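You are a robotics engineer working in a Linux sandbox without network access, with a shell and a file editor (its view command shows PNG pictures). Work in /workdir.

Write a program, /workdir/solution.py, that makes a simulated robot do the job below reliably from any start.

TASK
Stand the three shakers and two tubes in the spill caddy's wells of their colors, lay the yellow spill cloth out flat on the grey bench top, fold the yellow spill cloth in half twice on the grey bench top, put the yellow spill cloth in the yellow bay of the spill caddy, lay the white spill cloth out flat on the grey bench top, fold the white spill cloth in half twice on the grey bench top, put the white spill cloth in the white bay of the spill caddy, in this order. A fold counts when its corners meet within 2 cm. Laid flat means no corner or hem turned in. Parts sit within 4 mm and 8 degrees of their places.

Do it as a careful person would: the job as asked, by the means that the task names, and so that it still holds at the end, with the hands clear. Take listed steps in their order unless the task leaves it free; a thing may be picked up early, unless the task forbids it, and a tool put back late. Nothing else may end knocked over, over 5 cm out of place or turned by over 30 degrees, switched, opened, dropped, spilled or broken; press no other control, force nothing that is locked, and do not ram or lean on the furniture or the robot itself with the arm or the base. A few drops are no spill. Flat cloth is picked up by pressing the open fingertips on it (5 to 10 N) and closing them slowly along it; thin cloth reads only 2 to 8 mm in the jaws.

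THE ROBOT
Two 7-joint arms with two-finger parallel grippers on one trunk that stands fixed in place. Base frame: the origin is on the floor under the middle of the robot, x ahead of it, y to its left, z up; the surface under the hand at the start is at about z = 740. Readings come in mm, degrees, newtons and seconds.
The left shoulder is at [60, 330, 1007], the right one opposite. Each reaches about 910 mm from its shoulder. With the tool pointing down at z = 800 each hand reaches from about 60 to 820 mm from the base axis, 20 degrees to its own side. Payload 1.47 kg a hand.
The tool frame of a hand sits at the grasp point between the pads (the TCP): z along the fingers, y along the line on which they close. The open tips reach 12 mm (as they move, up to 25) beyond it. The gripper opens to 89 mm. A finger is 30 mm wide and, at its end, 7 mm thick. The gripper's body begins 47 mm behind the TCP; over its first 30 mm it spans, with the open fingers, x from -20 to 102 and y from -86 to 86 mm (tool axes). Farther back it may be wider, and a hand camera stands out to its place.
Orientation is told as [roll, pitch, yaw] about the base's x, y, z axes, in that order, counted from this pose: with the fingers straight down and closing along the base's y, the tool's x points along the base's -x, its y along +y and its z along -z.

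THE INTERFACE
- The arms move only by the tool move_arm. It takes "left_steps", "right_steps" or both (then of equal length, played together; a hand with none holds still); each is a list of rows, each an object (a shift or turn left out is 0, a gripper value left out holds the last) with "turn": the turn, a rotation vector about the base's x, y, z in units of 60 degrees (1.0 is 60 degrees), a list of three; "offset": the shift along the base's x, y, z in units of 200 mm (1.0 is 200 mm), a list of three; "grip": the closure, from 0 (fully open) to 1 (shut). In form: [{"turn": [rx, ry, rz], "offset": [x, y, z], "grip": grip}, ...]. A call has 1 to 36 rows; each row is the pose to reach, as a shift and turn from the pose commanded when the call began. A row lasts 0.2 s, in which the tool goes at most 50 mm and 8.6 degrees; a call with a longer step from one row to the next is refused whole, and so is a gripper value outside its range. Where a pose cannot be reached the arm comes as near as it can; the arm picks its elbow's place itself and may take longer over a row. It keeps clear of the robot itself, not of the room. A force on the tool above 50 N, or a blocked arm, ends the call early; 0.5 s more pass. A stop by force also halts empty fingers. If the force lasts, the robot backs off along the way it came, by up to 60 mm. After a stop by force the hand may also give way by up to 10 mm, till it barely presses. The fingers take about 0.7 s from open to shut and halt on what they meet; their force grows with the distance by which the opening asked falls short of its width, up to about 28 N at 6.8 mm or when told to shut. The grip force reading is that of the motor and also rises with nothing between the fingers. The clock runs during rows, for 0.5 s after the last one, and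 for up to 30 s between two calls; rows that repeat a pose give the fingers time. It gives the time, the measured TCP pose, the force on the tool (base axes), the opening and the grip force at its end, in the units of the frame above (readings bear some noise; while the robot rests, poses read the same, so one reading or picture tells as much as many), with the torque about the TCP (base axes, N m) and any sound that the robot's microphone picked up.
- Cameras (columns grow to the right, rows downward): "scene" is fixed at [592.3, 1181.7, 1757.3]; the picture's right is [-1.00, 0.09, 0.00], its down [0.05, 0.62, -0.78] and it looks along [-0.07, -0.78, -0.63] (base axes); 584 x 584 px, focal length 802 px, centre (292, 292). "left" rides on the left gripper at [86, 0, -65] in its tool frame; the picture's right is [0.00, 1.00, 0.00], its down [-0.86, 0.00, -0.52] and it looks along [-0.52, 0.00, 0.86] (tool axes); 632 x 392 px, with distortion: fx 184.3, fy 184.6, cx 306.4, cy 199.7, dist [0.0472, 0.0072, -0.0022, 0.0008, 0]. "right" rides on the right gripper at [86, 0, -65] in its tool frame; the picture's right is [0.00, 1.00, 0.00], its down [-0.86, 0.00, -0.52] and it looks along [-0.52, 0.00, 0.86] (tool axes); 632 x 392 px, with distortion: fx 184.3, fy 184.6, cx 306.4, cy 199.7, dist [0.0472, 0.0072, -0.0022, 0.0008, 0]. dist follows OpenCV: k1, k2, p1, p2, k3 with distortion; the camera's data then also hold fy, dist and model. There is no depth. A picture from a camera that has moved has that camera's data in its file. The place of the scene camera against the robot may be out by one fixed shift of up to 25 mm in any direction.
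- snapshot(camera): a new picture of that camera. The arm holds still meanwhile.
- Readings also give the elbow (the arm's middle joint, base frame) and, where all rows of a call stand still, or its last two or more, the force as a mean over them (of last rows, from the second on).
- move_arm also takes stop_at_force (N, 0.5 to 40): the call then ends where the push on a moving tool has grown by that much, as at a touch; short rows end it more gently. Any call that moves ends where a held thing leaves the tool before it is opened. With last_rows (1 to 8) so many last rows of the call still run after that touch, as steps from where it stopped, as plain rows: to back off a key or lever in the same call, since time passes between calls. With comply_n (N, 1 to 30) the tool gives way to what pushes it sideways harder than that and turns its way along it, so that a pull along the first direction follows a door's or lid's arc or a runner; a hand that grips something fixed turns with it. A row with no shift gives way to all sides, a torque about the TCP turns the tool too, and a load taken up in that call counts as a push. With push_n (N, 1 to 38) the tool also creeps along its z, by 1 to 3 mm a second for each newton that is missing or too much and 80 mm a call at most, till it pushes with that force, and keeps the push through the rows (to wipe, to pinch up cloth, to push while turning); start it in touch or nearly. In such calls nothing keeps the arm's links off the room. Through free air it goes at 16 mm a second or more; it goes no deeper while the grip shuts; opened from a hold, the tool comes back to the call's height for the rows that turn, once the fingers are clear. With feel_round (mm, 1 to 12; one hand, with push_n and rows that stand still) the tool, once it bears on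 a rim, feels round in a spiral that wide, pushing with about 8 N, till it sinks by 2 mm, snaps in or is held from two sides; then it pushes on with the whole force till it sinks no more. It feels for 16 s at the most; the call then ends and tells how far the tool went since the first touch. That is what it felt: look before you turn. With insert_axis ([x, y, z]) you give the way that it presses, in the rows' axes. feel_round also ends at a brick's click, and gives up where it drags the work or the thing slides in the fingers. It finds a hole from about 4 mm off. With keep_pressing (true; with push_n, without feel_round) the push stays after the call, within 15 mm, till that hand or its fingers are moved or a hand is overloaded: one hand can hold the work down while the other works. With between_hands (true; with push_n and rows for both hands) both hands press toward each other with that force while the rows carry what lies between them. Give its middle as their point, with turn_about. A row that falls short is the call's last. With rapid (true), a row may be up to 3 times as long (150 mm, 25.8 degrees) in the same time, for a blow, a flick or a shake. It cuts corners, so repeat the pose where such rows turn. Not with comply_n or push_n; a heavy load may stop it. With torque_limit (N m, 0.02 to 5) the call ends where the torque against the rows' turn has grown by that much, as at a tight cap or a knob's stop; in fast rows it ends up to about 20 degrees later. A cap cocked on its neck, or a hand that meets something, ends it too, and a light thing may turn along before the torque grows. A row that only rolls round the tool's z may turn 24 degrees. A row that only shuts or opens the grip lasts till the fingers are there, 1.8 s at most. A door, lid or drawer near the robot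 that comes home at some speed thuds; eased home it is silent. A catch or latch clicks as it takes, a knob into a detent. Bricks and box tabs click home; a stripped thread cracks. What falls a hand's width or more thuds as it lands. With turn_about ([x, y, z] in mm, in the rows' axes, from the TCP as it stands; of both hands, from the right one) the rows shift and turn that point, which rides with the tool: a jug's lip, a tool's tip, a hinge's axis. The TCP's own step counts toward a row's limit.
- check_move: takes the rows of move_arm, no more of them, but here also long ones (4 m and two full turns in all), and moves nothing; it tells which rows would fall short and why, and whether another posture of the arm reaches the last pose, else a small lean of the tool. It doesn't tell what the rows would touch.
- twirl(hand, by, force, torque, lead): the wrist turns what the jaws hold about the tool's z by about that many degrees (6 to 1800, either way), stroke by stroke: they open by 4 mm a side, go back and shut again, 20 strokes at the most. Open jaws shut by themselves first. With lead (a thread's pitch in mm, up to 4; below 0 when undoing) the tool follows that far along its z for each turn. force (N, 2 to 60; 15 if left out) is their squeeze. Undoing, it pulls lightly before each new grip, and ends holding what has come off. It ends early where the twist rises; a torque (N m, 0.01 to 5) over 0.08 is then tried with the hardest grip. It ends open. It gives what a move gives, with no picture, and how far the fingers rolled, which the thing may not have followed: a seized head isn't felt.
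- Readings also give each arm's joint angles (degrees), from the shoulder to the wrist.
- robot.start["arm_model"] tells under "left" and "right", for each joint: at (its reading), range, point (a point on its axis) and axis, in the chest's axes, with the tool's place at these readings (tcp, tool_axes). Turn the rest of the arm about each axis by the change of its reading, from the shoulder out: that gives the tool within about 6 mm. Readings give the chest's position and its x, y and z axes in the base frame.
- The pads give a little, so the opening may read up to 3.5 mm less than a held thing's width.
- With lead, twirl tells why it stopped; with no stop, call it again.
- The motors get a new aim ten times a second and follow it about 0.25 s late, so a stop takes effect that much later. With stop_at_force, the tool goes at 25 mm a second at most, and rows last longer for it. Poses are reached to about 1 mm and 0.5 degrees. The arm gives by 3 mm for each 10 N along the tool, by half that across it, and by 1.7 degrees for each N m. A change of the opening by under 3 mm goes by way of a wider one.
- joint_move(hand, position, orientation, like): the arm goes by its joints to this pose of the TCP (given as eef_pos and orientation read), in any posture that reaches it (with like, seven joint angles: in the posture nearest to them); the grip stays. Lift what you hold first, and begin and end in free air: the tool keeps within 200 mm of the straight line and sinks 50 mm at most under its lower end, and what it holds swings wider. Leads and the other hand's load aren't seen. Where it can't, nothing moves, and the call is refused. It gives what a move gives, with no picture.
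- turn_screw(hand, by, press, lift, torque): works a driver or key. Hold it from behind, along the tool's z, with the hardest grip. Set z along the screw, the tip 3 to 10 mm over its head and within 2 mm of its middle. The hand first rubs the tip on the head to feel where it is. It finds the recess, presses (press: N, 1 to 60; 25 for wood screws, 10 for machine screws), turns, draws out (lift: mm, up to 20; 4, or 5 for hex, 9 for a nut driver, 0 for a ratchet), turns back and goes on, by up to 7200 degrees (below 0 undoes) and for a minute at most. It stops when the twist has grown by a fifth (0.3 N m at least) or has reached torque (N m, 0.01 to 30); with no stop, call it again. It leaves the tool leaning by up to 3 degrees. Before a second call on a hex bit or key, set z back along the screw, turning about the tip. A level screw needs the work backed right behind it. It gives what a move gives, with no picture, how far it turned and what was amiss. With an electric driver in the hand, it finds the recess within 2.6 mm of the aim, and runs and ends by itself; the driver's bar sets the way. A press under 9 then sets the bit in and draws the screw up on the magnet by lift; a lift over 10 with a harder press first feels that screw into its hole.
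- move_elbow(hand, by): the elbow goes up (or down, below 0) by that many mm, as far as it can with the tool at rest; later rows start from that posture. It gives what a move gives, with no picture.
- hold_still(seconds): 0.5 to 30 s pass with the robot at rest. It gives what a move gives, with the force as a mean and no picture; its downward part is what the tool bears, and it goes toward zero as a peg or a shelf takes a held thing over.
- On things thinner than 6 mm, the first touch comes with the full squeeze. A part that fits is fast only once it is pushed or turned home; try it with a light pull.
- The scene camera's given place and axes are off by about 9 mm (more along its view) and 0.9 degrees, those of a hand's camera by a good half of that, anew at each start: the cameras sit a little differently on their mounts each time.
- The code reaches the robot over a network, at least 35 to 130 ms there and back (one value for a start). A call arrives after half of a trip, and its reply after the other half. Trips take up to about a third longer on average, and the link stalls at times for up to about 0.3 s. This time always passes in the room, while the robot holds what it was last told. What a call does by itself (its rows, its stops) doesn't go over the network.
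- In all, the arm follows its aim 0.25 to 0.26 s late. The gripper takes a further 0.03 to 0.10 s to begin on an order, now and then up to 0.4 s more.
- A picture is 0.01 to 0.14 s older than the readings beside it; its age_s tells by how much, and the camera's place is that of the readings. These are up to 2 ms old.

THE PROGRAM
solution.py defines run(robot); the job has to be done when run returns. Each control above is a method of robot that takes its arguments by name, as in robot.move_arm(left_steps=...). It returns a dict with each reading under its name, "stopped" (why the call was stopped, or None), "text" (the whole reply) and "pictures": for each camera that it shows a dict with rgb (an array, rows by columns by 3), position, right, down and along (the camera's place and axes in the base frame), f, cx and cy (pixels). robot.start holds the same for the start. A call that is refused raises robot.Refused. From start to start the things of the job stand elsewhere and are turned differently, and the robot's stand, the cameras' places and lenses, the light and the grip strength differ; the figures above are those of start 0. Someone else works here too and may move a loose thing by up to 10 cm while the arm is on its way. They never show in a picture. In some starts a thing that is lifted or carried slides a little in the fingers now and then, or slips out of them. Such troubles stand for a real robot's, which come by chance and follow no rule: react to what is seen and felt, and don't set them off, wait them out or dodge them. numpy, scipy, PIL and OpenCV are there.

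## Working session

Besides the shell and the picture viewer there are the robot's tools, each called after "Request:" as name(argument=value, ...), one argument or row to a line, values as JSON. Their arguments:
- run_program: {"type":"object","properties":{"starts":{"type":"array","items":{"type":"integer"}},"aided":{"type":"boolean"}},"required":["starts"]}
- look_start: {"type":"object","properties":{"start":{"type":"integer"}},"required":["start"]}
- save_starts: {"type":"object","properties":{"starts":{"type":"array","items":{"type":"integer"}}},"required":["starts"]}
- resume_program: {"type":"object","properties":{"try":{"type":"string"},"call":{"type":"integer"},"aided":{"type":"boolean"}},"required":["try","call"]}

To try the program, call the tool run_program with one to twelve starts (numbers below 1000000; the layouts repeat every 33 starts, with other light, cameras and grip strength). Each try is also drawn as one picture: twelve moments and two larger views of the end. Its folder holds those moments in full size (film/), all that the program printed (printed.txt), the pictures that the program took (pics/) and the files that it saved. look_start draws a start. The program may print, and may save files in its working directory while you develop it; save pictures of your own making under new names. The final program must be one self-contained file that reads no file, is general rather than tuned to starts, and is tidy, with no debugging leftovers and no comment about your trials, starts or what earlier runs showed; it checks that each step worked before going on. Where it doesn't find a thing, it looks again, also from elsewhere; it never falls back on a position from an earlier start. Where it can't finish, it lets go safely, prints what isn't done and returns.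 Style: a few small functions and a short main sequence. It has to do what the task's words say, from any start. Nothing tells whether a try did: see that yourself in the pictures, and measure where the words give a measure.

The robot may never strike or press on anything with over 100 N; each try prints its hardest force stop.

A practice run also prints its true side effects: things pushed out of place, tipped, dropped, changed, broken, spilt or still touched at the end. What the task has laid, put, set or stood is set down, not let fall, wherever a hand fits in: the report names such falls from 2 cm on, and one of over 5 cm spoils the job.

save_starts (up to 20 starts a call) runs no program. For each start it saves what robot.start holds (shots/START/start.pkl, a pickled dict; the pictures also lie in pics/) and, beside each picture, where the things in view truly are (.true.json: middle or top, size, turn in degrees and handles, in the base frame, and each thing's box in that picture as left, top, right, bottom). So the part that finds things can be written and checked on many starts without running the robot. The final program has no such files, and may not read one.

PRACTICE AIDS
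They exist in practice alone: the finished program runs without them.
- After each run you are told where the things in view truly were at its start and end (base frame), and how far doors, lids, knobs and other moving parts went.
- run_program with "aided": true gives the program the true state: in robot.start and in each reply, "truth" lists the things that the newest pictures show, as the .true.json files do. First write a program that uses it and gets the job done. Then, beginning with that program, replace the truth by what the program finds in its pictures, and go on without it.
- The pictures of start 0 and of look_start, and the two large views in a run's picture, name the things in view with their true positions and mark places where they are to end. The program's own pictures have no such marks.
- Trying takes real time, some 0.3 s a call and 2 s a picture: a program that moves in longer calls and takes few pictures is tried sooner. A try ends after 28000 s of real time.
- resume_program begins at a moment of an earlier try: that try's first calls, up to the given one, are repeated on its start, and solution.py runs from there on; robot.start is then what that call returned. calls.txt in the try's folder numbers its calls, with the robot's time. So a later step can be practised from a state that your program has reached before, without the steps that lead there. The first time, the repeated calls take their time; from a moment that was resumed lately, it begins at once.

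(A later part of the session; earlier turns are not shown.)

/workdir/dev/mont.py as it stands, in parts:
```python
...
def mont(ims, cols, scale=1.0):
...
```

```bash
cd /workdir; cat dev/devx.py; cat solution.py; cat dev/dbg.py; cat dev/mock.py; cat dev/build.sh
```

```text
from sol import *
import glob
def save(im,tag): cv2.imwrite(f's_{len(glob.glob("s_*.png")):02d}_{tag}.png',im)
def own(rig,hand,tag):
    v=rig.look(hand); u,w=v.pixels(rig.pose[hand][:3]+tool_axes(rig.pose[hand])[:,2]*40).astype(int)
    im=np.pad(v.rgb,((150,150),(150,150),(0,0)))[w-110+150:w+60+150,u-130+150:u+130+150,::-1].astype('u1').copy(); cv2.putText(im,tag,(2,12),0,.45,(0,0,255),1); save(im,'own'+tag)
def best_turn(hand,xy,d): return max((wrist_turn(hand,xy,d+f) for f in (0,180)),key=lambda t:min(slack(hand,pose(xy,800,t)),40)-abs(t-rig_turn[0])/50)
rig_turn=[0]
def probe(rig,xy,turn):
    rig_turn[0]=rig.aim[RIGHT][3]; p=pose(xy,792,best_turn(RIGHT,xy,turn))
    if gap(p,rig.aim[RIGHT])>20: rig.move({RIGHT:[at_height(rig.aim[RIGHT],max(830,rig.aim[RIGHT][2])),at_height(p,830),p]},opening=0,settle=2)
    else: rig.move({RIGHT:[at_height(rig.aim[RIGHT],792),p]},settle=1)
    rig.move({RIGHT:at_height(p,760)},step=3,stop_at_force=2); z,f=rig.pose[RIGHT][2],rig.force(RIGHT)[2]
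    rig.fingers([RIGHT],[0,0,0],push_n=4); z2,f2=rig.pose[RIGHT][2],rig.force(RIGHT)[2]
    return z2-TIP-BENCH,f'{z-TIP-BENCH:.1f}@{f:.0f}/{z2-TIP-BENCH:.1f}@{f2:.0f}'
def close_look(rig,c,diag,tag,text=''):
    rig_turn[0]=rig.aim[RIGHT][3]; xy=c+diag*50; p=camera_over(xy,890,best_turn(RIGHT,xy,heading(diag)+90),14)
    rig.move({RIGHT:[at_height(rig.aim[RIGHT],max(830,rig.aim[RIGHT][2])),at_height(p,max(p[2],835)),p]},opening=FULL_OPEN,settle=2); v=rig.look(RIGHT)
    im=np.clip(v.sample(Grid.around(c-diag*55,85,.6).at(746))[0],0,255).astype('u1')[::-1,::-1,::-1].copy()
    cv2.putText(im,tag+' '+text,(2,12),0,.45,(0,0,255),1); save(im,'close'+tag)
def check(rig,o,u,v,tag,layers=4):
    """u,v: directions of the two open sides"""
    diag=unit(u+v); c=o.points[np.argmax(o.points@diag)]; out=[]; b=o.box(); ext=lambda d:np.ptp(o.points@d)
    for d in (9,16,26):
        h,t=probe(rig,c+diag*(7-d),heading(diag)+90); out.append(f'{d}:{t}')
        if h>layers*2.2-.3: break
    print('RES',tag,f'len {ext(u):.1f} wid {ext(v):.1f} side {o.area**.5:.1f}',*out); close_look(rig,c,diag,tag,f'{ext(u):.0f}x{ext(v):.0f} d{d} h{h:.1f}'); rise(rig)
    return h>layers*2.2-.3 and ext(u)<150 and ext(v)<150
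def frame(o,u,v):
    a=o.box()[1]; ax=(a,-a,perp(a),-perp(a)); return max(ax,key=lambda w:w@u),max(ax,key=lambda w:w@v)
def handy(hand,rim,out,span,layers): return max((rim_grip(hand,rim,out,span,layers,f) for f in (0,180)),key=lambda p:min(slack(hand,p),60)-abs(p[3]-bearing(hand,p))/20)
def fold_a(rig,room,o,span=45,lean=0,h=20,sweep=45,over=0,apex=68):
    m,a,L,W=o.box(); out=-a*np.sign(a[1]); g=handy(LEFT,m+out*L/2,out,span,2); hover(rig,{LEFT:g},span+7)
    if not pinch(rig,{LEFT:g},span+7,7,-out): return
    own(rig,LEFT,'pinched'); r0=L/2-span+5; r1=-(L/2-span+over-5)
    way=[tips_at(m+out*r,z,g[3],out*lean*k) for r,z,k in ((r0-5,28,0),(r0*.55,apex*.85,.2),(0,apex,.5),(r1*.6,apex*.8,.8),(r1,h,1))]
    rig.move({LEFT:way},step=14,settle=2); own(rig,LEFT,'end')
    rig.fingers([LEFT],[0,18,26,34,42,42],out*math.cos(math.radians(lean))); own(rig,LEFT,'open')
    if sweep: rig.move({LEFT:rig.aim[LEFT]+[*(-out*sweep),0,0,0,0]},step=12,settle=1); own(rig,LEFT,'swept')
    release(rig,[LEFT],42); return -out,OUT
def fold_b(rig,room,o,span=45,back=58,h=16):
    m,a,L,W=o.box(); out=a*np.sign(a[1]); g=handy(LEFT,m+out*L/2,out,span,2); hover(rig,{LEFT:g},span+7)
    if not pinch(rig,{LEFT:g},span+7,7,-out): return
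    way=[tips_at(m+out*r,z,g[3]) for r,z in ((88,40),(100,150),(105,228))]; rig.move({LEFT:way},step=22,settle=4); own(rig,LEFT,'hang')
    way=[tips_at(m+out*r,z,g[3]) for r,z in ((95,195),(25,165),(-25,110))]; rig.move({LEFT:way},step=16,settle=2); own(rig,LEFT,'half')
    way=[tips_at(m+out*r,z,g[3]) for r,z in ((-22,85),(10,55),(back-10,25),(back,h))]; rig.move({LEFT:way},step=14,settle=1); own(rig,LEFT,'end')
    release(rig,[LEFT],span+5,-out); return out,OUT
def fold_c(rig,room,o,off=16):
    m,a,L,W=o.box(); a=a*np.sign(a[1]); g=tips_at(m-off*a,2*LAYER,wrist_turn(RIGHT,m,heading(-perp(a)))); hover(rig,{RIGHT:g})
    if not pinch(rig,{RIGHT:g}): return
    way=laying_way(tips_at((room.low[0]+130,room.zone[1]),22,90),HOME,108,230)
    if rig.move({RIGHT:[raised(g,140),raised(way[0],12)]},step=20,settle=2): rig.move({RIGHT:way},step=20)
    release(rig,[RIGHT],36); return OUT,perp(OUT)
def shift_pack(rig,room,o,out,span=45,aside=(0,0),force=7,goal=None,direction=None):
    m=o.box()[0]; half=((o.points-m)@out).max(); g=handy(RIGHT,m+out*half+aside,out,span,4); hover(rig,{RIGHT:g},span+7)
    if not pinch(rig,{RIGHT:g},span+7,force,-out): return
    hang=2*half-span; r1=half-span+8; prof=[(r1+62,hang+12),(r1+62,hang-16),(r1+35,hang-26),(22,24),(0,0)]
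    rig.move({RIGHT:[tips_at(m+out*(r1-10)+aside,45,g[3]),tips_at(m+out*(r1-45)+aside,hang+30,g[3])]},step=14,settle=3); own(rig,RIGHT,'hang')
    if goal is None: way=trail(tips_at(room.zone+out*r1+aside,14,g[3]),out,prof)
    else:
        obst=room.obstacles(None); ways=[]
        for k in range(4):
            d=towards(room.caddy[2]+90*k); turn=wrist_turn(RIGHT,goal,g[3]+heading(d)-heading(out)); w=trail(tips_at(goal+d*r1+perp(d)*(perp(out)@aside),18,turn),d,prof)
            ways.append((min(way_slack(RIGHT,[at_height(w[0],960),*w]),*[room.clearance(p,20,obst) for p in w],room.clearance(raised(w[-1],0)+[*(d*18),0,0,0,0],span+5,obst)),k,d,w))
        sc,k,out,way=max(ways); print('bay',[round(w[0]) for w in ways]); rig.move({RIGHT:[at_height(rig.aim[RIGHT],965),at_height(way[0],965)]},step=30,settle=2)
    rig.move({RIGHT:way},step=14); release(rig,[RIGHT],span+5,-out); return True
def apart(rig,robot):
    for name,line,turns,sp in (('y-out',(0,1),(90,-90),0),('y-same',(0,1),(90,90),0),('y-out15',(0,1),(90,-90),15),('y-same15',(0,1),(90,90),15),('x-same',(1,0),(0,0),0),('x-same15',(1,0),(0,0),15),('d-out',(.707,.707),(45,-135+25),0),('d-same',(.707,.707),(45,45),0)):
        line=np.array(line,float); ws=[260,*range(220,40,-10)]
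        steps={h+'_steps':rig.rows(h,[pose(np.array([430,0])+SIDE[h]*line*w/2,900,t,-sp*SIDE[h]*line) for w in ws],50) for h,t in zip(HANDS,turns)}
        try: print('APART',name,ws[:3],robot.check_move(**steps)['text'][:900])
        except Exception as e: print('APART',name,e)
import sys; sys.path.insert(0,'/workdir/dev')
from sol import *
from dbg import *
from devx import *
FOLDS=[(fold_a,dict()),(fold_b,dict()),(fold_a,dict(lean=36,h=26,sweep=0)),(fold_c,dict()),(fold_a,dict(lean=25,h=22,sweep=40)),(fold_a,dict(span=32,lean=25,h=20,sweep=30))]
MOVES=['end','crease','hem','loop']
def run(robot):
    np.set_printoptions(precision=1,suppress=True,linewidth=250)
    s=Spy(robot); rig=Rig(s); room=Room(); n=start_no(); P.update(fallback=['corner','middle'][n%2],layforce=[7,7,4][n%3],off1=[0,0,3,-3][n%4]); print(P)
    try:
        if n==112: apart(rig,robot)
        first_survey(rig,room)
        print('bench',room.low,room.high,'caddy',room.caddy,'mount',rig.mount[RIGHT])
        stock_bottles(rig,room); print('BOTTLES DONE')
        for ci,colour in enumerate(BAYS):
          try:
            choose_zone(room,colour); print('zone',room.zone); P['tag']='first'
            o=flatten(rig,room,colour); print('FLAT')
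            first_fold(rig,room,o); P['tag']='fold1'; room.cloths[colour]=np.array([room.low[0]+215,room.zone[1]]); o=see_cloth(rig,room,colour)
            u,v=frame(o,OUT,perp(OUT)); c=o.points[np.argmax(o.points@(u+v))]; close_look(rig,c,unit(u+v),'fold1'); rise(rig)
            f,kw=FOLDS[(n+3*ci+ci*(n//6))%6]; print('FOLD',f.__name__,kw); uv=f(rig,room,o,**kw); P['tag']=f.__name__
            if uv is None: break
            o=see_cloth(rig,room,colour); u,v=frame(o,*uv); good=check(rig,o,u,v,f.__name__+str(list(kw.values())).replace(' ',''))
            ms=MOVES[(n//2+ci)%4:]+MOVES[:(n//2+ci)%4]
            for m in ms[:2]:
                out={'end':u,'crease':-v,'hem':v,'loop':-u}[m]; print('MOVE',m)
                if max(o.box()[2:])>175: break
                shift_pack(rig,room,o,out,span=55 if m=='loop' else 45); P['tag']=m; room.cloths[colour]=room.zone
                o=see_cloth(rig,room,colour); u,v=frame(o,u,v); good=check(rig,o,u,v,m)
            if ci==0:
                shift_pack(rig,room,o,u,goal=bay_middle(room,colour))
                w=look_at(rig,RIGHT,bay_middle(room,colour),1000,0); save(np.clip(w.sample(Grid.around(bay_middle(room,colour),110,.78).at(752))[0],0,255).astype('u1')[::-1,::-1,::-1],'bay')
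          except Trouble: print(traceback.format_exc()); break
        print('DONE')
    except Exception: print(traceback.format_exc())
"""wraps the robot for logging; redirects prints to log.txt"""
import sys,os,time,json,traceback,numpy as np
class Spy:
    def __init__(s,robot):
        s.r=robot; s.Refused=robot.Refused; s.start=robot.start; s.n=0; s.t=0; s.t0=time.time(); s.truth={}; s.quiet=False
        s.keep(robot.start)
        s.out=sys.stdout; sys.stdout=open('log.txt','w',buffering=1)
    def keep(s,r):
        for t in r.get('truth',[]): s.truth[t['name']]=t
    def __getattr__(s,name):
        def call(**kw):
            r=getattr(s.r,name)(**kw); s.n+=1; s.keep(r); s.t=r.get('t',s.t)
            if name=='snapshot': print(f'   #{s.n} snap',(sorted(__import__('glob').glob('pics/*.png')) or [kw['camera']])[-1]); return r
            hs=[h for h in ('left','right') if h+'_steps' in kw or kw.get('hand')==h]
            o={k:v for k,v in kw.items() if not k.endswith('_steps')}
            if 't' in r:
                print(f"   #{s.n} t={r['t']} rt={time.time()-s.t0:.0f}",name if name!='move_arm' else '',o or '',*[f"{h[0].upper()}{len(kw.get(h+'_steps',[]))} {r[h+'_eef_pos']} {r[h+'_orientation']} F{r[h+'_contact_force']} w{r[h+'_opening']} g{r[h+'_grip_force']} J{[round(j) for j in r[h+'_joint angles']]} E{[round(j) for j in r[h+'_elbow']]}" for h in hs])
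            for l in r['text'].split('\n'):
                if not l.startswith(('t:','left_','right_','chest','left joints','right joints')): print('   TEXT',l[:260])
            return r
        return call
def start_no(): return int(os.getcwd().split('start')[-1])
from off import *
from t12 import room_of
import devx
class Fake:
    class Refused(Exception): pass
    def __init__(s):
        s.P={h:PARKED[h][:3].copy() for h in HANDS}; s.A={h:tool_axes(PARKED[h]) for h in HANDS}; s.w={h:88.6 for h in HANDS}; s.t={h:0. for h in HANDS}; s.start=s.reply(); s.low=[]; s.n=0
    def reply(s):
        r={'stopped':None,'text':'','t':0}
        for h in HANDS:
            r[h+'_eef_pos']=s.P[h].tolist(); r[h+'_orientation']=Rotation.from_matrix(s.A[h]*[-1,1,-1]).as_euler('xyz',degrees=True).tolist()
            r[h+'_joint angles']=[0]*6+[SIDE[h]*(s.t[h]-bearing(h,s.P[h]))]; r[h+'_opening']=max(s.w[h],6); r[h+'_contact_force']=[0,0,0]; r[h+'_moment']=[0,0,0]
        return r
    def move_arm(s,**kw):
        s.n+=1
        for h in HANDS:
            rows=kw.get(h+'_steps')
            if not rows: continue
            assert len(rows)<=36; P0,A0=s.P[h].copy(),s.A[h].copy()
            for r in rows:
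                P=P0+200*np.array(r.get('offset',[0,0,0])); A=Rotation.from_rotvec(60*np.array(r.get('turn',[0,0,0])),degrees=True).as_matrix()@A0
                assert np.linalg.norm(P-s.P[h])<=50 and np.degrees(Rotation.from_matrix(A@s.A[h].T).magnitude())<=8.6,(P,s.P[h])
                s.P[h],s.A[h]=P,A; s.w[h]=88.6*(1-r['grip']) if 'grip' in r else s.w[h]
                lean=unit(A[:2,2])*math.degrees(math.acos(np.clip(-A[2,2],-1,1))); t=-heading(tool_axes(pose((0,0),0,0,lean)).T@A[:,0]); s.t[h]+=wrap(t-s.t[h])
                p=np.array([*P,s.t[h],*lean]); sl=slack(h,p)
                if sl<0: s.low.append((h,p.round(),round(sl)))
        return s.reply()
    def snapshot(s,camera):
        f=sorted(glob.glob(f'/workdir/runs/014_start100/pics/*_{camera}.png'))[3]; return {'pictures':{camera:load(f).picture}}
def outline_of(run,k,shift=None):
    L=[l for l in open(f'/workdir/runs/{run}/log.txt') if l.startswith('SEE')][k]; f=glob.glob(f'/workdir/runs/{run}/o_{k:02d}*')[0]; im=cv2.imread(f); c=np.array([float(x) for x in L.split('[')[1].split(']')[0].split()])
    g=Grid.around(c if shift is None else shift,210,1.25); rgb=im[::-1,::-1,::-1].astype('f4')+1
    m=(yellowness(rgb) if 'yellow' in f else whiteness(rgb))>.45
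    if 'white' in f and 'first' in L: m[:,int(168+(65/1.25)):]=False
    return Outline(biggest_blob(ndimage.binary_opening(ndimage.binary_fill_holes(ndimage.binary_closing(m,iterations=3)))),g),im,g
def rect(c,a,b,t=0):
    g=Grid.around(c,200,1.5); d=g.xy-c; return Outline((abs(d@towards(t))<a/2)&(abs(d@perp(towards(t)))<b/2),g)
#!/bin/sh
cd /workdir; cat dev/parts/*.py > dev/sol.py
```

```bash
cd /workdir; cat dev/parts/50_bottles.py; cat dev/strip.py; cat dev/lg.sh; sed -n 1,60p dev/parts/30_find.py
```

```text
# ---------------------------------------------------------------- bottles

GRIP_DEPTH = 15.0           # the TCP sits this far under the top of a cap
HOVER = 886.0               # TCP height with the fingertips just above the tallest bottle
CARRY = 950.0
LEANS = (0, 15, 28, 40, 48, 56, 63)


def jaws_for(colour):
    return 2 * BOTTLES[colour][0] + 26


def best_stance(room, hand, colour, xy, foot, lean):
    """The best pose with that lean for holding a bottle that stands at xy, or None."""
    obstacles, found = room.obstacles(without=colour), []
    for swing in range(-150, 151, 15):
        turn = bearing(hand, xy) + swing
        p = pose(xy, foot + BOTTLES[colour][1] - GRIP_DEPTH, turn, lean * towards(turn))
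        reach = min(slack(hand, p), slack(hand, at_height(p, CARRY)))
        free = room.clearance(p, jaws_for(colour), obstacles) if reach > 3 else 0
        if free > 5:
            found.append((min(free, 25) + 0.3 * min(reach, 40) - 0.03 * abs(swing), swing, p))
    return max(found)[2] if found else None


def carry_way(start, end):
    """Poses at carrying height between two stances, along which a held bottle stays upright."""
    lean = np.linalg.norm(end[4:])
    return [pose(p, CARRY, p[3], lean * towards(p[3])) for p in np.linspace(start, end, 7)]


def free_spots(room, colour):
    """Bare places for putting a bottle down, those best reached by both hands first."""
    xy = BENCH_GRID.xy[::8, ::8]
    free = (ndimage.distance_transform_edt(room.bare)[::8, ::8] * BENCH_GRID.step > 45) & (beyond_caddy(room.caddy, xy) > 70)
    for name, place in room.bottles.items():
        if place is not None and name != colour and name not in room.seated:
            free &= np.linalg.norm(xy - place, axis=-1) > 120
    return sorted(xy[free], key=lambda spot: gap(spot, (500, -20)))[:6]


def plan_transfer(room, colour, direct):
    """(hand, pick pose, put pose) for a bottle: to its well if `direct`, else to a handier spot; or None."""
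    start = room.bottles[colour]
    goals = [room.well(colour)] if direct else [spot for spot in free_spots(room, colour) if gap(spot, start) > 60]
    for lean in LEANS:
        for hand in [RIGHT] if direct else [RIGHT, LEFT]:
            pick = best_stance(room, hand, colour, start, BENCH, lean)
            for goal in goals if pick is not None else []:
                put = best_stance(room, hand, colour, goal, FLOOR if direct else BENCH, lean)
                if put is not None and way_slack(hand, carry_way(pick, put)) > 0:
                    return hand, pick, put
        if direct and lean >= 40:
            break
    return None


def holds_bottle(rig, hand, colour):
    return abs(rig.opening(hand) - 2 * BOTTLES[colour][0] + 1) < 5


def let_go(rig, hand, opening):
    rig.fingers([hand], [opening])
    rig.move({hand: at_height(rig.aim[hand], max(CARRY, rig.aim[hand][2]))}, step=25)


def grasp_bottle(rig, hand, colour):
    """Shuts the fingers and lifts; tells whether the bottle came along."""
    rig.fingers([hand], [2 * BOTTLES[colour][0] + 6, 0])
    if holds_bottle(rig, hand, colour):
        rig.move({hand: at_height(rig.aim[hand], CARRY)}, step=25)
    else:
        let_go(rig, hand, jaws_for(colour))
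    return holds_bottle(rig, hand, colour)


def pick_bottle(rig, room, hand, colour, pick):
    """Lifts a standing bottle; returns how far its axis lies to the camera side of the TCP, or None."""
    travel(rig, hand, [at_height(pick, CARRY), at_height(pick, HOVER)], opening=FULL_OPEN)
    room.bottles[colour] = seen = measure_cap(rig.look(hand), colour, BENCH + BOTTLES[colour][1], pick)
    print("seen", colour, seen, pick[3:])  #DEV
    if seen is None:
        room.misses.append((colour, pick))
    if seen is None or gap(seen, pick) > 12:
        return None
    pick = pose(seen, *pick[2:4], pick[4:])
    rig.move({hand: at_height(pick, HOVER - 8)}, opening=jaws_for(colour), settle=2)
    room.bottles[colour] = None
    if not rig.move({hand: pick}, step=12, stop_at_force=5):
        return let_go(rig, hand, jaws_for(colour))
    offset = (seen - rig.pose[hand][:2]) @ towards(pick[3])
    if grasp_bottle(rig, hand, colour):
        return offset
    return room.misses.append((colour, pick))


def lower_bottle(rig, hand, put):
    """Lowers the held bottle till it bears on something; tells whether that is about as low as `put`."""
    rig.move({hand: raised(put, -8)}, step=12, stop_at_force=4)
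    return rig.pose[hand][2] < put[2] + 16


def over_well(rig, room, colour, put):
    """Carries the held bottle over its well, wherever the caddy now is; returns the stance there, or None."""
    lean = np.linalg.norm(put[4:])
    for _ in range(3):
        if put is None or not rig.move({RIGHT: carry_way(rig.aim[RIGHT], put)}, settle=2):
            return None
        if not caddy_in_place(room, rig.look(RIGHT)):
            find_caddy(rig, room, opening=None)
            if gap(put, room.well(colour)) < 12:
                rig.move({RIGHT: at_height(put, CARRY)}, settle=2)
        if gap(put, room.well(colour)) < 12:
            return put if holds_bottle(rig, RIGHT, colour) else None
        put = best_stance(room, RIGHT, colour, room.well(colour), FLOOR, lean)
    return None


def insert_bottle(rig, put):
    """Lowers the held bottle into the well under it, feeling for the hole if it lands on the rim."""
    on_rim = raised(put, RIM - FLOOR)
    rig.move({RIGHT: at_height(put, CARRY - 8)})
    for _ in range(3):
        if lower_bottle(rig, RIGHT, put):
            return True
        if rig.pose[RIGHT][2] > on_rim[2] + 14:
            return False
        touched = rig.pose[RIGHT][2]
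        rig.move({RIGHT: at_height(put, touched + 4)})
    if lower_bottle(rig, RIGHT, put):
        return True
    rig.fingers([RIGHT], [0, 0], push_n=6, feel_round=5, insert_axis=[0, 0, -1])
    return rig.pose[RIGHT][2] < put[2] + 16


def put_down(rig, room, hand, colour, way):
    rig.move({hand: way[:-1]}, settle=1)
    if holds_bottle(rig, hand, colour):
        lower_bottle(rig, hand, way[-1])
    let_go(rig, hand, jaws_for(colour))
    room.misses.clear()


def free_stance(room, hand, colour, lean):
    stances = (best_stance(room, hand, colour, spot, BENCH, lean) for spot in free_spots(room, colour))
    stance = next((p for p in stances if p is not None), None)
    if stance is None:
        raise Trouble(f"there is no free spot for the {colour} bottle")
    return stance


def set_aside(rig, room, hand, colour, put):
    put_down(rig, room, hand, colour, carry_way(rig.aim[hand], put) + [put])
    room.bottles[colour] = put[:2]


def is_seated(room, view, colour):
    cap = Grid.around(room.well(colour), 60, 2.0)
    inside = np.linalg.norm(cap.xy - room.well(colour), axis=-1) < BOTTLES[colour][0] - 4
    return coloured(view.sample(cap.at(FLOOR + BOTTLES[colour][1]))[0], colour)[inside].mean() > 0.75


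def transfer(rig, room, colour, direct, plan):
    hand, pick, put = plan
    lean = np.linalg.norm(put[4:])
    offset = pick_bottle(rig, room, hand, colour, pick)
    if offset is None:
        return
    if not direct:
        return set_aside(rig, room, hand, colour, put)
    put = over_well(rig, room, colour, put)
    print("well", colour, room.well(colour), offset, room.caddy)  #DEV
    if put is not None and insert_bottle(rig, pose(room.well(colour) - offset * towards(put[3]), *put[2:4], put[4:])):
        let_go(rig, hand, jaws_for(colour))
        view = rig.look(hand)
        caddy_in_place(room, view)
        if is_seated(room, view, colour):
            room.seated.add(colour)
    elif holds_bottle(rig, hand, colour):
        rig.move({hand: at_height(rig.aim[hand], CARRY)}, step=25)
        set_aside(rig, room, hand, colour, free_stance(room, hand, colour, lean))


def fallen_grips(room, colour, lying):
    """Ways to take a fallen bottle, as (hand, pose): slanted to stand it up, or else from straight above."""
    axis, obstacles = towards(lying[2]), room.obstacles(without=colour)
    for hand in (RIGHT, LEFT):
        near_cap = lying[:2] + (BOTTLES[colour][1] / 2 - 18) * axis
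        p = pose(near_cap, BENCH + 31, wrist_turn(hand, near_cap, lying[2]), -30 * axis)
        if way_slack(hand, [p, at_height(p, CARRY)]) > 3 and room.clearance(p, jaws_for(colour), obstacles) > 6:
            yield hand, p
    upright = [(hand, pose(lying, BENCH + 27, wrist_turn(hand, lying, lying[2] + flip))) for hand in HANDS for flip in (0, 180)]
    upright = [(hand, p) for hand, p in upright if way_slack(hand, [p, at_height(p, CARRY)]) > 0]
    yield from sorted(upright, key=lambda grip: -room.clearance(raised(grip[1], 34), jaws_for(colour), obstacles))


def raise_fallen(rig, room, colour):
    """Stands a fallen bottle on a free spot, or first lays it there if the slanted hand cannot get at it."""
    rough, room.bottles[colour] = room.bottles[colour], None
    views = [look_at(rig, RIGHT if rough[1] < 150 else LEFT, rough[:2] + shift, 1030) for shift in ((0, 45), (-30, -45))]
    standing, fit = spot_cap(views, colour, BENCH + BOTTLES[colour][1], Grid.around(rough, 160, 2.0))
    if fit > 0.55:
        room.bottles[colour] = standing
        return
    lying, fit = spot_fallen(views, colour, Grid.around(rough, 160, 2.0))
    hand, pick = next(fallen_grips(room, colour, lying), (None, None))
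    print("fallen", colour, lying, fit, hand, pick)  #DEV
    if fit < 0.55 or hand is None:
        return room.misses.append((colour, rough))
    slanted = pick[4:].any()
    put = free_stance(room, hand, colour, 60 if slanted else 0)
    if not slanted:
        put = pose(put, BENCH + 30, wrist_turn(hand, put, bearing(hand, put) - 50 * SIDE[hand] + pick[3] - lying[2]))
    travel(rig, hand, [at_height(pick, CARRY), at_height(pick, HOVER)], opening=jaws_for(colour))
    if not rig.move({hand: pick}, step=12, stop_at_force=5):
        rig.move({hand: raised(rig.aim[hand], 3)})
    if grasp_bottle(rig, hand, colour):
        put_down(rig, room, hand, colour, [pose(put, CARRY, put[3]), at_height(put, CARRY), put])


def next_transfer(room):
    """The handiest bottle to move next, as (colour, direct, plan), or None."""
    waiting = [colour for colour in BOTTLES.keys() - room.seated if room.bottles[colour] is not None]
    waiting.sort(key=lambda colour: gap(room.bottles[colour], shoulder(RIGHT)))
    for direct in (True, False):
        plans = [(colour, direct, plan) for colour in waiting for plan in [plan_transfer(room, colour, direct)] if plan]
        if plans:
            return min(plans, key=lambda choice: np.linalg.norm(choice[2][1][4:]))
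    return None


def stock_bottles(rig, room):
    for _ in range(30):
        waiting = [colour for colour in BOTTLES if colour not in room.seated]
        if not waiting:
            return
        if any(room.bottles[colour] is None for colour in waiting):
            survey(rig, room)
        fallen = [colour for colour in waiting if room.bottles[colour] is not None and len(room.bottles[colour]) == 3]
        choice = None if fallen else next_transfer(room)
        print("transfer", choice and choice[:2], {c: room.bottles[c] for c in waiting}, choice and choice[2])  #DEV
        if fallen:
            raise_fallen(rig, room, fallen[0])
        elif choice is not None:
            transfer(rig, room, *choice)
        else:
            room.bottles[waiting[0]] = None
    raise Trouble("not in their wells: " + ", ".join(waiting))


"""strip.py run colour scale starts... : one row of outline pictures per start"""
import sys,glob,cv2,numpy as np
run,col,scale=sys.argv[1],sys.argv[2],float(sys.argv[3]); rows=[]; first=int(__import__('os').environ.get('FIRST',1)); N=int(__import__('os').environ.get('N',7))
for s in sys.argv[4:]:
    fs=sorted(glob.glob(f'/workdir/runs/{run}_start{s}/o_*{col}*.png')); fs=fs[first:first+N] if first>=0 else fs[first:]
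    ims=[cv2.resize(cv2.imread(f),None,fx=scale,fy=scale,interpolation=cv2.INTER_AREA) for f in fs] or [np.zeros((20,20,3),'u1')]
    r=np.hstack(ims); cv2.putText(r,s,(2,14),0,.5,(255,255,255),2); rows.append(r)
W=max(r.shape[1] for r in rows); cv2.imwrite('/workdir/dev/view/a.png',np.vstack([np.pad(r,((0,0),(0,W-r.shape[1]),(0,0))) for r in rows]))
#!/bin/sh
# lg.sh run from to : compact log
sed -n "${2:-1},${3:-9999}p" /workdir/runs/$1/log.txt | sed -E 's/ J\[[^]]*\]//g; s/ E\[[^]]*\]//g; s/ rt=[0-9]+//; s/array//g; s/^ +//; s/, /,/g' | cut -c1-${4:-200}
# ---------------------------------------------------------------- finding the bench, the caddy and the bottles

RIM, FLOOR = BENCH + 32.0, BENCH + 4.0
CADDY_HALF = np.array([124.0, 182.0])
LABEL_HALF = 60.0
BAYS = {"yellow": (-30.0, -90.0), "white": (-30.0, 90.0)}
BOTTLES = {                 # radius, height, place of its well in the caddy
    "green": (12.0, 80.0, (92.0, 146.0)),
    "black": (16.0, 80.0, (92.0, 82.0)),
    "purple": (21.0, 95.0, (92.0, 12.0)),
    "blue": (21.0, 95.0, (92.0, -65.5)),
    "orange": (21.0, 95.0, (92.0, -143.5)),
}
RING_WIDTH = 8.0            # a well's coloured ring ends this far outside its bottle


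def balance_colours(view):
    """Sets the camera's colour balance so that the bench under it comes out grey."""
    rgb, seen = view.sample(Grid.around(view.place, 200, 4.0).at(BENCH))
    logs = np.log(rgb[seen & (hue_and_saturation(rgb)[1] < 0.3)])
    tints = logs - logs.mean(axis=1, keepdims=True)
    cool = tints[:, 0] - tints[:, 2]
    view.balance *= np.exp(-np.median(tints[cool < np.percentile(cool, 25) + 0.03], axis=0))


def looks_like_bench(rgb):
    """Which cells of BENCH_GRID are as grey and as bright as the middle of the bench."""
    smooth = cv2.GaussianBlur(rgb, (0, 0), 1.0)
    grey = (abs(warmth(smooth)) < 0.06) & (hue_and_saturation(smooth)[1] < 0.08)
    middle = (abs(BENCH_GRID.xy - [500, 0]) < [200, 280]).all(-1)
    shade = smooth[..., 1] / np.median(smooth[middle][:, 1])
    return grey & (shade > 0.55) & (shade < 1.18)


def find_bench(views):
    """The lowest and the highest corner of the grey bench top."""
    grey, seen = mosaic(views, BENCH_GRID, BENCH, looks_like_bench)
    top = biggest_blob(ndimage.binary_opening((grey > 0.5) & seen, iterations=3))
    spans = [np.flatnonzero(top.sum(axis=1 - axis) > 25) for axis in (0, 1)]
    if not all(map(len, spans)):
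        raise Trouble("the bench top is not in sight")
    return BENCH_GRID.place([s[0] for s in spans]), BENCH_GRID.place([s[-1] for s in spans])


def on_caddy(caddy, local, z):
    """A point given in the caddy's own axes; a caddy is [x, y, turn]."""
    u = towards(caddy[2])
    return np.array([*(caddy[:2] + local[0] * u + local[1] * perp(u)), z])


def in_caddy_axes(caddy, xy):
    u = towards(caddy[2])
    return (xy - caddy[:2]) @ np.stack([u, perp(u)], 1)


def beyond_caddy(caddy, xy):
    """Distance of points from the caddy's outline, below zero inside."""
    over = abs(in_caddy_axes(caddy, xy)) - CADDY_HALF
    return np.linalg.norm(np.maximum(over, 0), axis=-1) + np.minimum(over.max(axis=-1), 0)
```

View /workdir/dev/view/a.png

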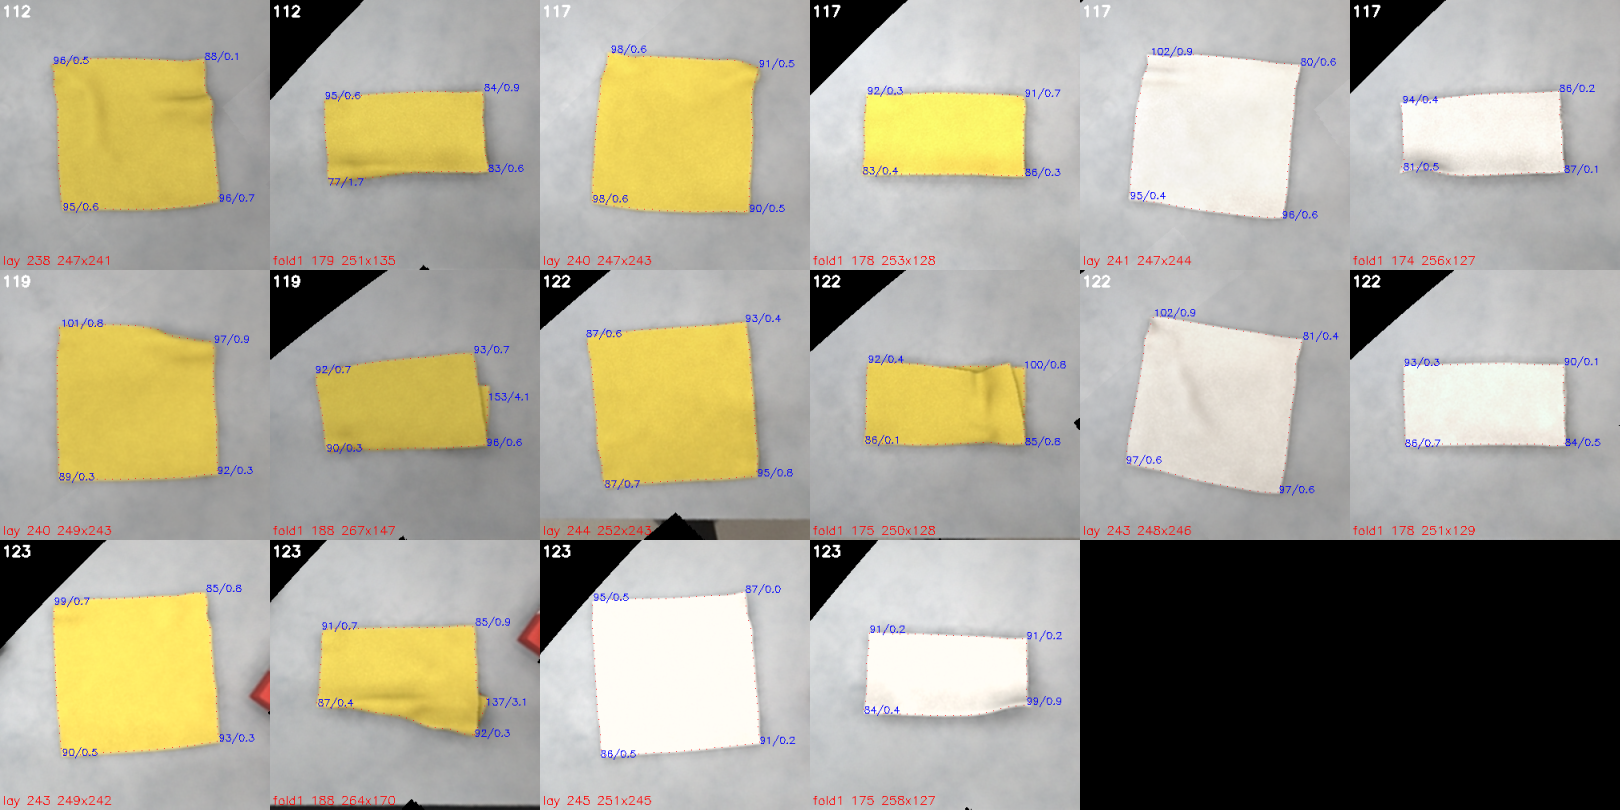

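```bash
cd /workdir; grep -h "RES fold_a" runs/015_start*/log.txt | cut -c1-170; ls runs/015_start116/s_*; cat dev/mont.py; python3 dev/mont.py dev/view/a.png 4 1.3 $(ls runs/015_start*/s_*closefold_a\[36* runs/015_start*/s_*closefold_a\[32* | head -8)
```

```text
RES fold_a[25,22,40] len 135.0 wid 137.8 side 128.9 9:4.0@2/3.5@3 16:6.4@0/5.0@3 26:10.9@2/9.6@2
RES fold_a[32,25,20,30] len 147.2 wid 131.0 side 135.1 9:4.6@1/4.0@2 16:5.9@2/5.0@3 26:8.4@1/7.3@3
RES fold_a[36,26,0] len 130.5 wid 128.8 side 126.2 9:6.3@1/5.7@2 16:8.4@2/7.3@3 26:10.7@3/9.7@3
RES fold_a[] len 136.5 wid 129.1 side 129.5 9:30.7@-0/24.4@1
RES fold_a[25,22,40] len 138.7 wid 127.8 side 127.9 9:62.1@0/55.4@-1
RES fold_a[32,25,20,30] len 194.3 wid 147.0 side 147.6 9:5.4@1/4.6@3 16:6.9@1/5.7@4 26:8.3@1/7.2@2
RES fold_a[36,26,0] len 136.8 wid 127.3 side 129.2 9:5.9@1/4.8@3 16:8.6@2/7.3@4 26:12.0@1/11.2@4
RES fold_a[] len 133.5 wid 132.2 side 127.6 9:5.0@2/4.0@3 16:8.2@2/7.4@3 26:13.3@1/11.9@3
RES fold_a[25,22,40] len 139.7 wid 138.6 side 131.3 9:82.4@-0/77.2@0
RES fold_a[36,26,0] len 131.5 wid 130.1 side 126.7 9:8.1@2/6.6@2 16:8.7@2/7.6@4 26:10.5@2/9.6@3
RES fold_a[32,25,20,30] len 161.7 wid 145.3 side 146.9 9:3.7@2/3.3@2 16:4.3@2/3.8@3 26:5.4@2/4.5@4
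RES fold_a[] len 144.9 wid 132.7 side 131.6 9:5.6@1/4.7@4 16:8.4@1/7.2@4 26:11.0@2/9.4@4
RES fold_a[32,25,20,30] len 138.1 wid 130.7 side 130.4 9:4.1@1/3.5@3 16:6.8@1/5.8@3 26:9.0@2/8.1@3
RES fold_a[] len 140.0 wid 126.8 side 126.7 9:76.8@-1/70.0@0
RES fold_a[36,26,0] len 133.6 wid 132.9 side 131.8 9:5.4@1/4.6@3 16:7.3@2/6.5@4 26:9.7@2/9.0@3
RES fold_a[36,26,0] len 133.3 wid 130.7 side 127.2 9:3.6@1/2.7@4 16:7.2@1/6.7@4 26:12.9@3/11.6@4
runs/015_start116/s_00_closefold1.png
runs/015_start116/s_01_ownpinched.png
runs/015_start116/s_02_ownend.png
runs/015_start116/s_03_ownopen.png
runs/015_start116/s_04_closefold_a[36,26,0].png
runs/015_start116/s_05_ownhang.png
runs/015_start116/s_06_closehem.png
runs/015_start116/s_07_ownhang.png
runs/015_start116/s_08_closeloop.png
runs/015_start116/s_09_ownhang.png
runs/015_start116/s_10_bay.png
runs/015_start116/s_11_closefold1.png
runs/015_start116/s_12_ownpinched.png
runs/015_start116/s_13_ownend.png
runs/015_start116/s_14_ownopen.png
runs/015_start116/s_15_ownswept.png
runs/015_start116/s_16_closefold_a[].png
runs/015_start116/s_17_ownhang.png
runs/015_start116/s_18_closeloop.png
runs/015_start116/s_19_ownhang.png
runs/015_start116/s_20_closeend.png
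import sys, numpy as np, cv2
def mont(ims, cols, scale=1.0):
    ims=[cv2.resize(i,None,fx=scale,fy=scale,interpolation=cv2.INTER_AREA if scale<1 else cv2.INTER_CUBIC) if scale!=1 else i for i in ims]
    h=max(i.shape[0] for i in ims); w=max(i.shape[1] for i in ims)
    rows=(len(ims)+cols-1)//cols
    out=np.zeros((rows*h,cols*w,3),np.uint8)
    for k,i in enumerate(ims):
        if i.ndim==2: i=cv2.cvtColor(i,cv2.COLOR_GRAY2BGR)
        out[k//cols*h:k//cols*h+i.shape[0],k%cols*w:k%cols*w+i.shape[1]]=i
    return out
if __name__=='__main__':
    out,cols,scale=sys.argv[1],int(sys.argv[2]),float(sys.argv[3])
    ims=[]
    for f in sys.argv[4:]:
        i=cv2.imread(f); cv2.putText(i,f[-28:],(4,16),0,0.5,(0,0,255),1); ims.append(i)
    cv2.imwrite(out,mont(ims,cols,scale))
```

View /workdir/dev/view/a.png

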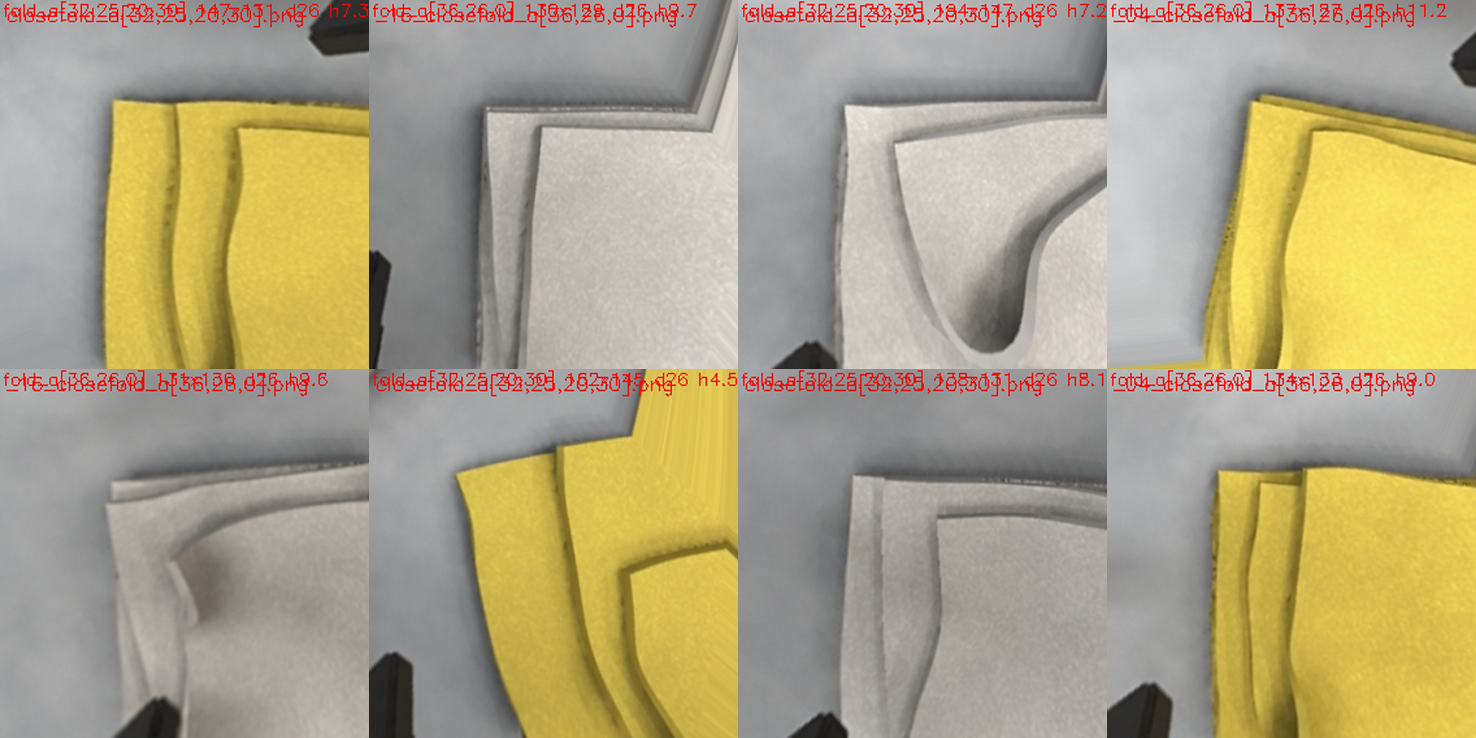

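```bash
cd /workdir; for s in 112 113 114 115 116 117 118 119 120 121 122 123; do awk -v s=$s '/^FOLD fold_a/{f=$0; p=""} /^PINCH/{if(f!="")p=p" "$0} /^RES fold_a/{print s,f,p; f=""}' runs/015_start$s/log.txt; done | cut -c1-150
python3 - <<'E'
import glob,cv2,sys
sys.path.insert(0,'dev'); from mont import mont
ims=[]
for f in sorted(glob.glob('runs/015_start*/s_*closefold_a[[]36*')):
    d=f.rsplit('/',1)[0]; n=int(f.rsplit('/',1)[1][2:4])
    for k in (3,2,1): ims.append(cv2.imread(glob.glob(f'{d}/s_{n-k:02d}_*')[0]))
    ims.append(cv2.resize(cv2.imread(f),(170,170)))
cv2.imwrite('dev/view/a.png',mont(ims,4,1.4))
E
```

```text
112 FOLD fold_a {'lean': 25, 'h': 22, 'sweep': 40}  PINCH 52 7 [9.9]
113 FOLD fold_a {'span': 32, 'lean': 25, 'h': 20, 'sweep': 30}  PINCH 39 7 [12.2]
113 FOLD fold_a {'lean': 36, 'h': 26, 'sweep': 0}  PINCH 52 7 [14.4]
114 FOLD fold_a {}  PINCH 52 7 [14.1]
114 FOLD fold_a {'lean': 25, 'h': 22, 'sweep': 40}  PINCH 52 7 [14.1]
115 FOLD fold_a {'span': 32, 'lean': 25, 'h': 20, 'sweep': 30}  PINCH 39 7 [6.2]
116 FOLD fold_a {'lean': 36, 'h': 26, 'sweep': 0}  PINCH 52 7 [7.0]
116 FOLD fold_a {}  PINCH 52 7 [15.2]
118 FOLD fold_a {'lean': 25, 'h': 22, 'sweep': 40}  PINCH 52 7 [7.0]
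118 FOLD fold_a {'lean': 36, 'h': 26, 'sweep': 0}  PINCH 52 7 [8.9]
119 FOLD fold_a {'span': 32, 'lean': 25, 'h': 20, 'sweep': 30}  PINCH 39 7 [7.6]
120 FOLD fold_a {}  PINCH 52 7 [9.6]
120 FOLD fold_a {'span': 32, 'lean': 25, 'h': 20, 'sweep': 30}  PINCH 39 7 [4.2]
121 FOLD fold_a {}  PINCH 52 7 [14.6]
122 FOLD fold_a {'lean': 36, 'h': 26, 'sweep': 0}  PINCH 52 7 [7.1]
123 FOLD fold_a {'lean': 36, 'h': 26, 'sweep': 0}  PINCH 52 7 [9.6]
```

View /workdir/dev/view/a.png

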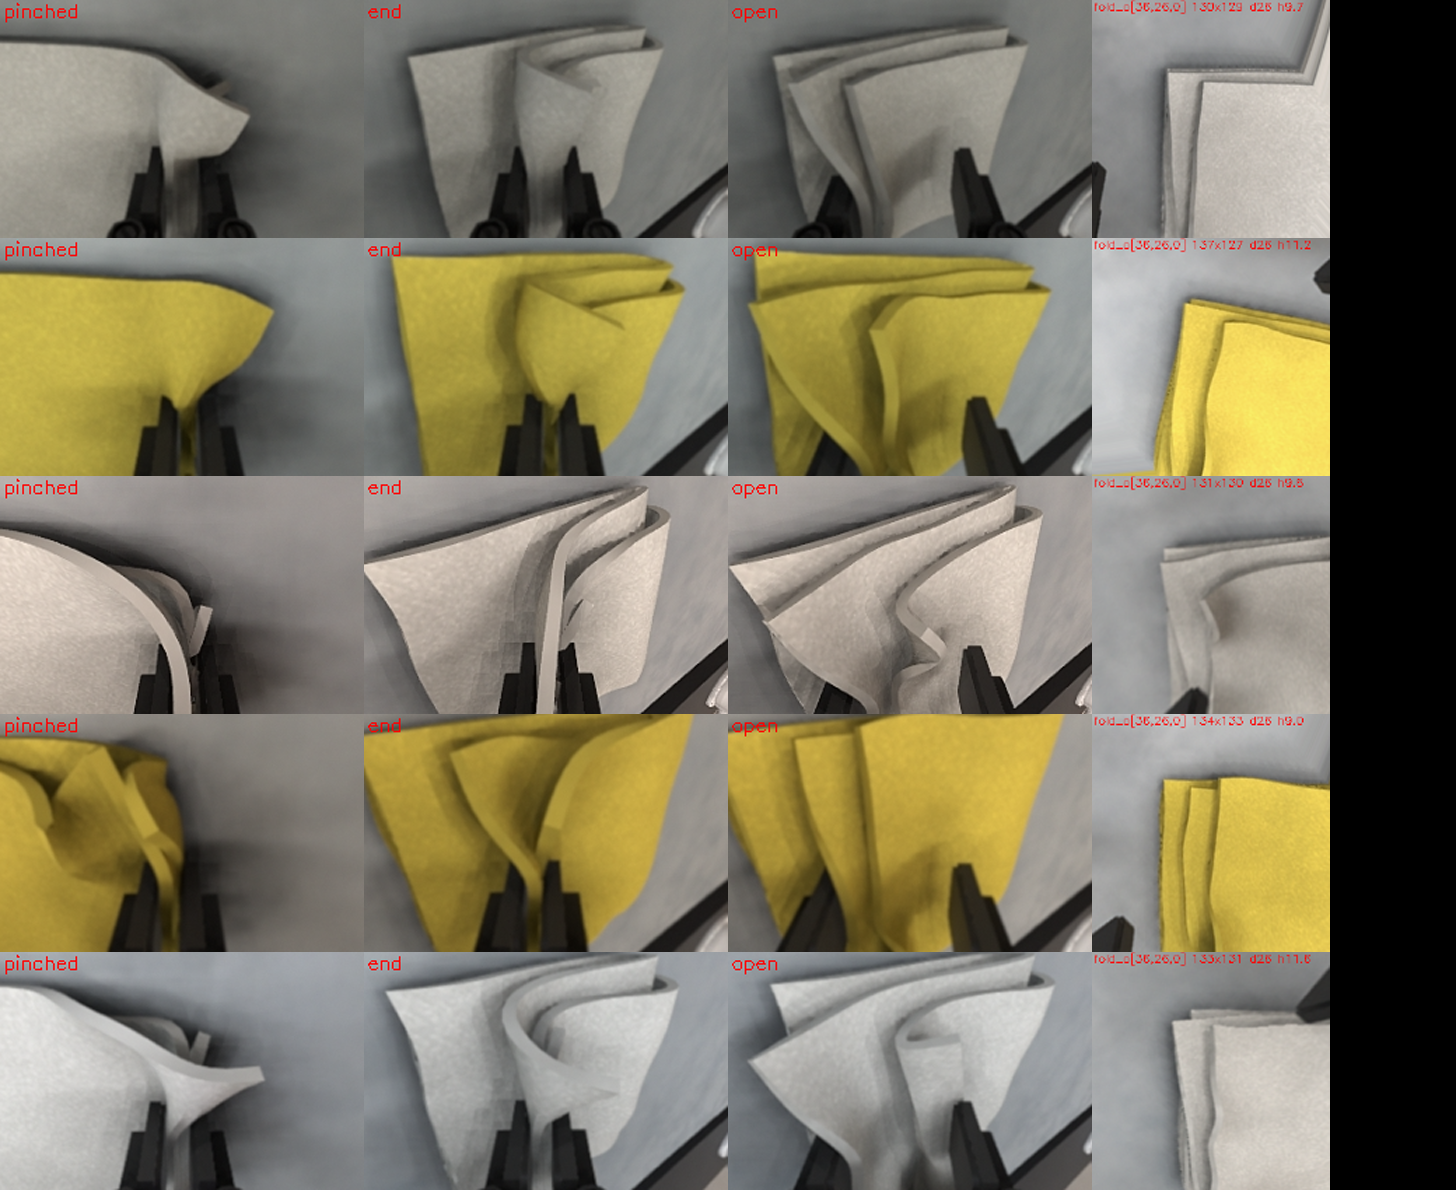

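```bash
cd /workdir; cat > dev/t16.py <<'E'
import glob,cv2,sys,numpy as np
from scipy import ndimage
sys.path.insert(0,'dev'); from mont import mont
def top(im,step=.6,T=.07):
    g=ndimage.gaussian_filter(np.log(im[...,1:3].mean(-1)+1),0.1)
    ok=np.ones(g.shape,bool)
    for ax in (0,1):
        s=[3.5,3.5]; s[ax]=1.2; sm=ndimage.gaussian_filter(g,s)
        drop=np.roll(sm,3,ax)-np.roll(sm,-2,ax)
        d=np.moveaxis(drop,ax,0); d[:120]=0; d[-4:]=1
        ok&=np.maximum.accumulate(drop,ax)<T
    ok=ndimage.binary_opening(ok,np.ones((11,11)))
    lab,n=ndimage.label(ok); return lab==lab[115,115]
ims=[]
fs=sorted(glob.glob('runs/015_start*/s_*closefold_a*')+glob.glob('runs/015_start*/s_*closecrease*'))
for f in fs[:24]:
    im=cv2.imread(f); a=im[::-1,::-1].astype('f4'); m=top(a)[::-1,::-1]
    e=m&~ndimage.binary_erosion(m); im[e]=(255,0,0); ims.append(im)
cv2.imwrite('dev/view/a.png',mont(ims,6,.9))
E
python3 dev/t16.py
```

```text
(no output)
```

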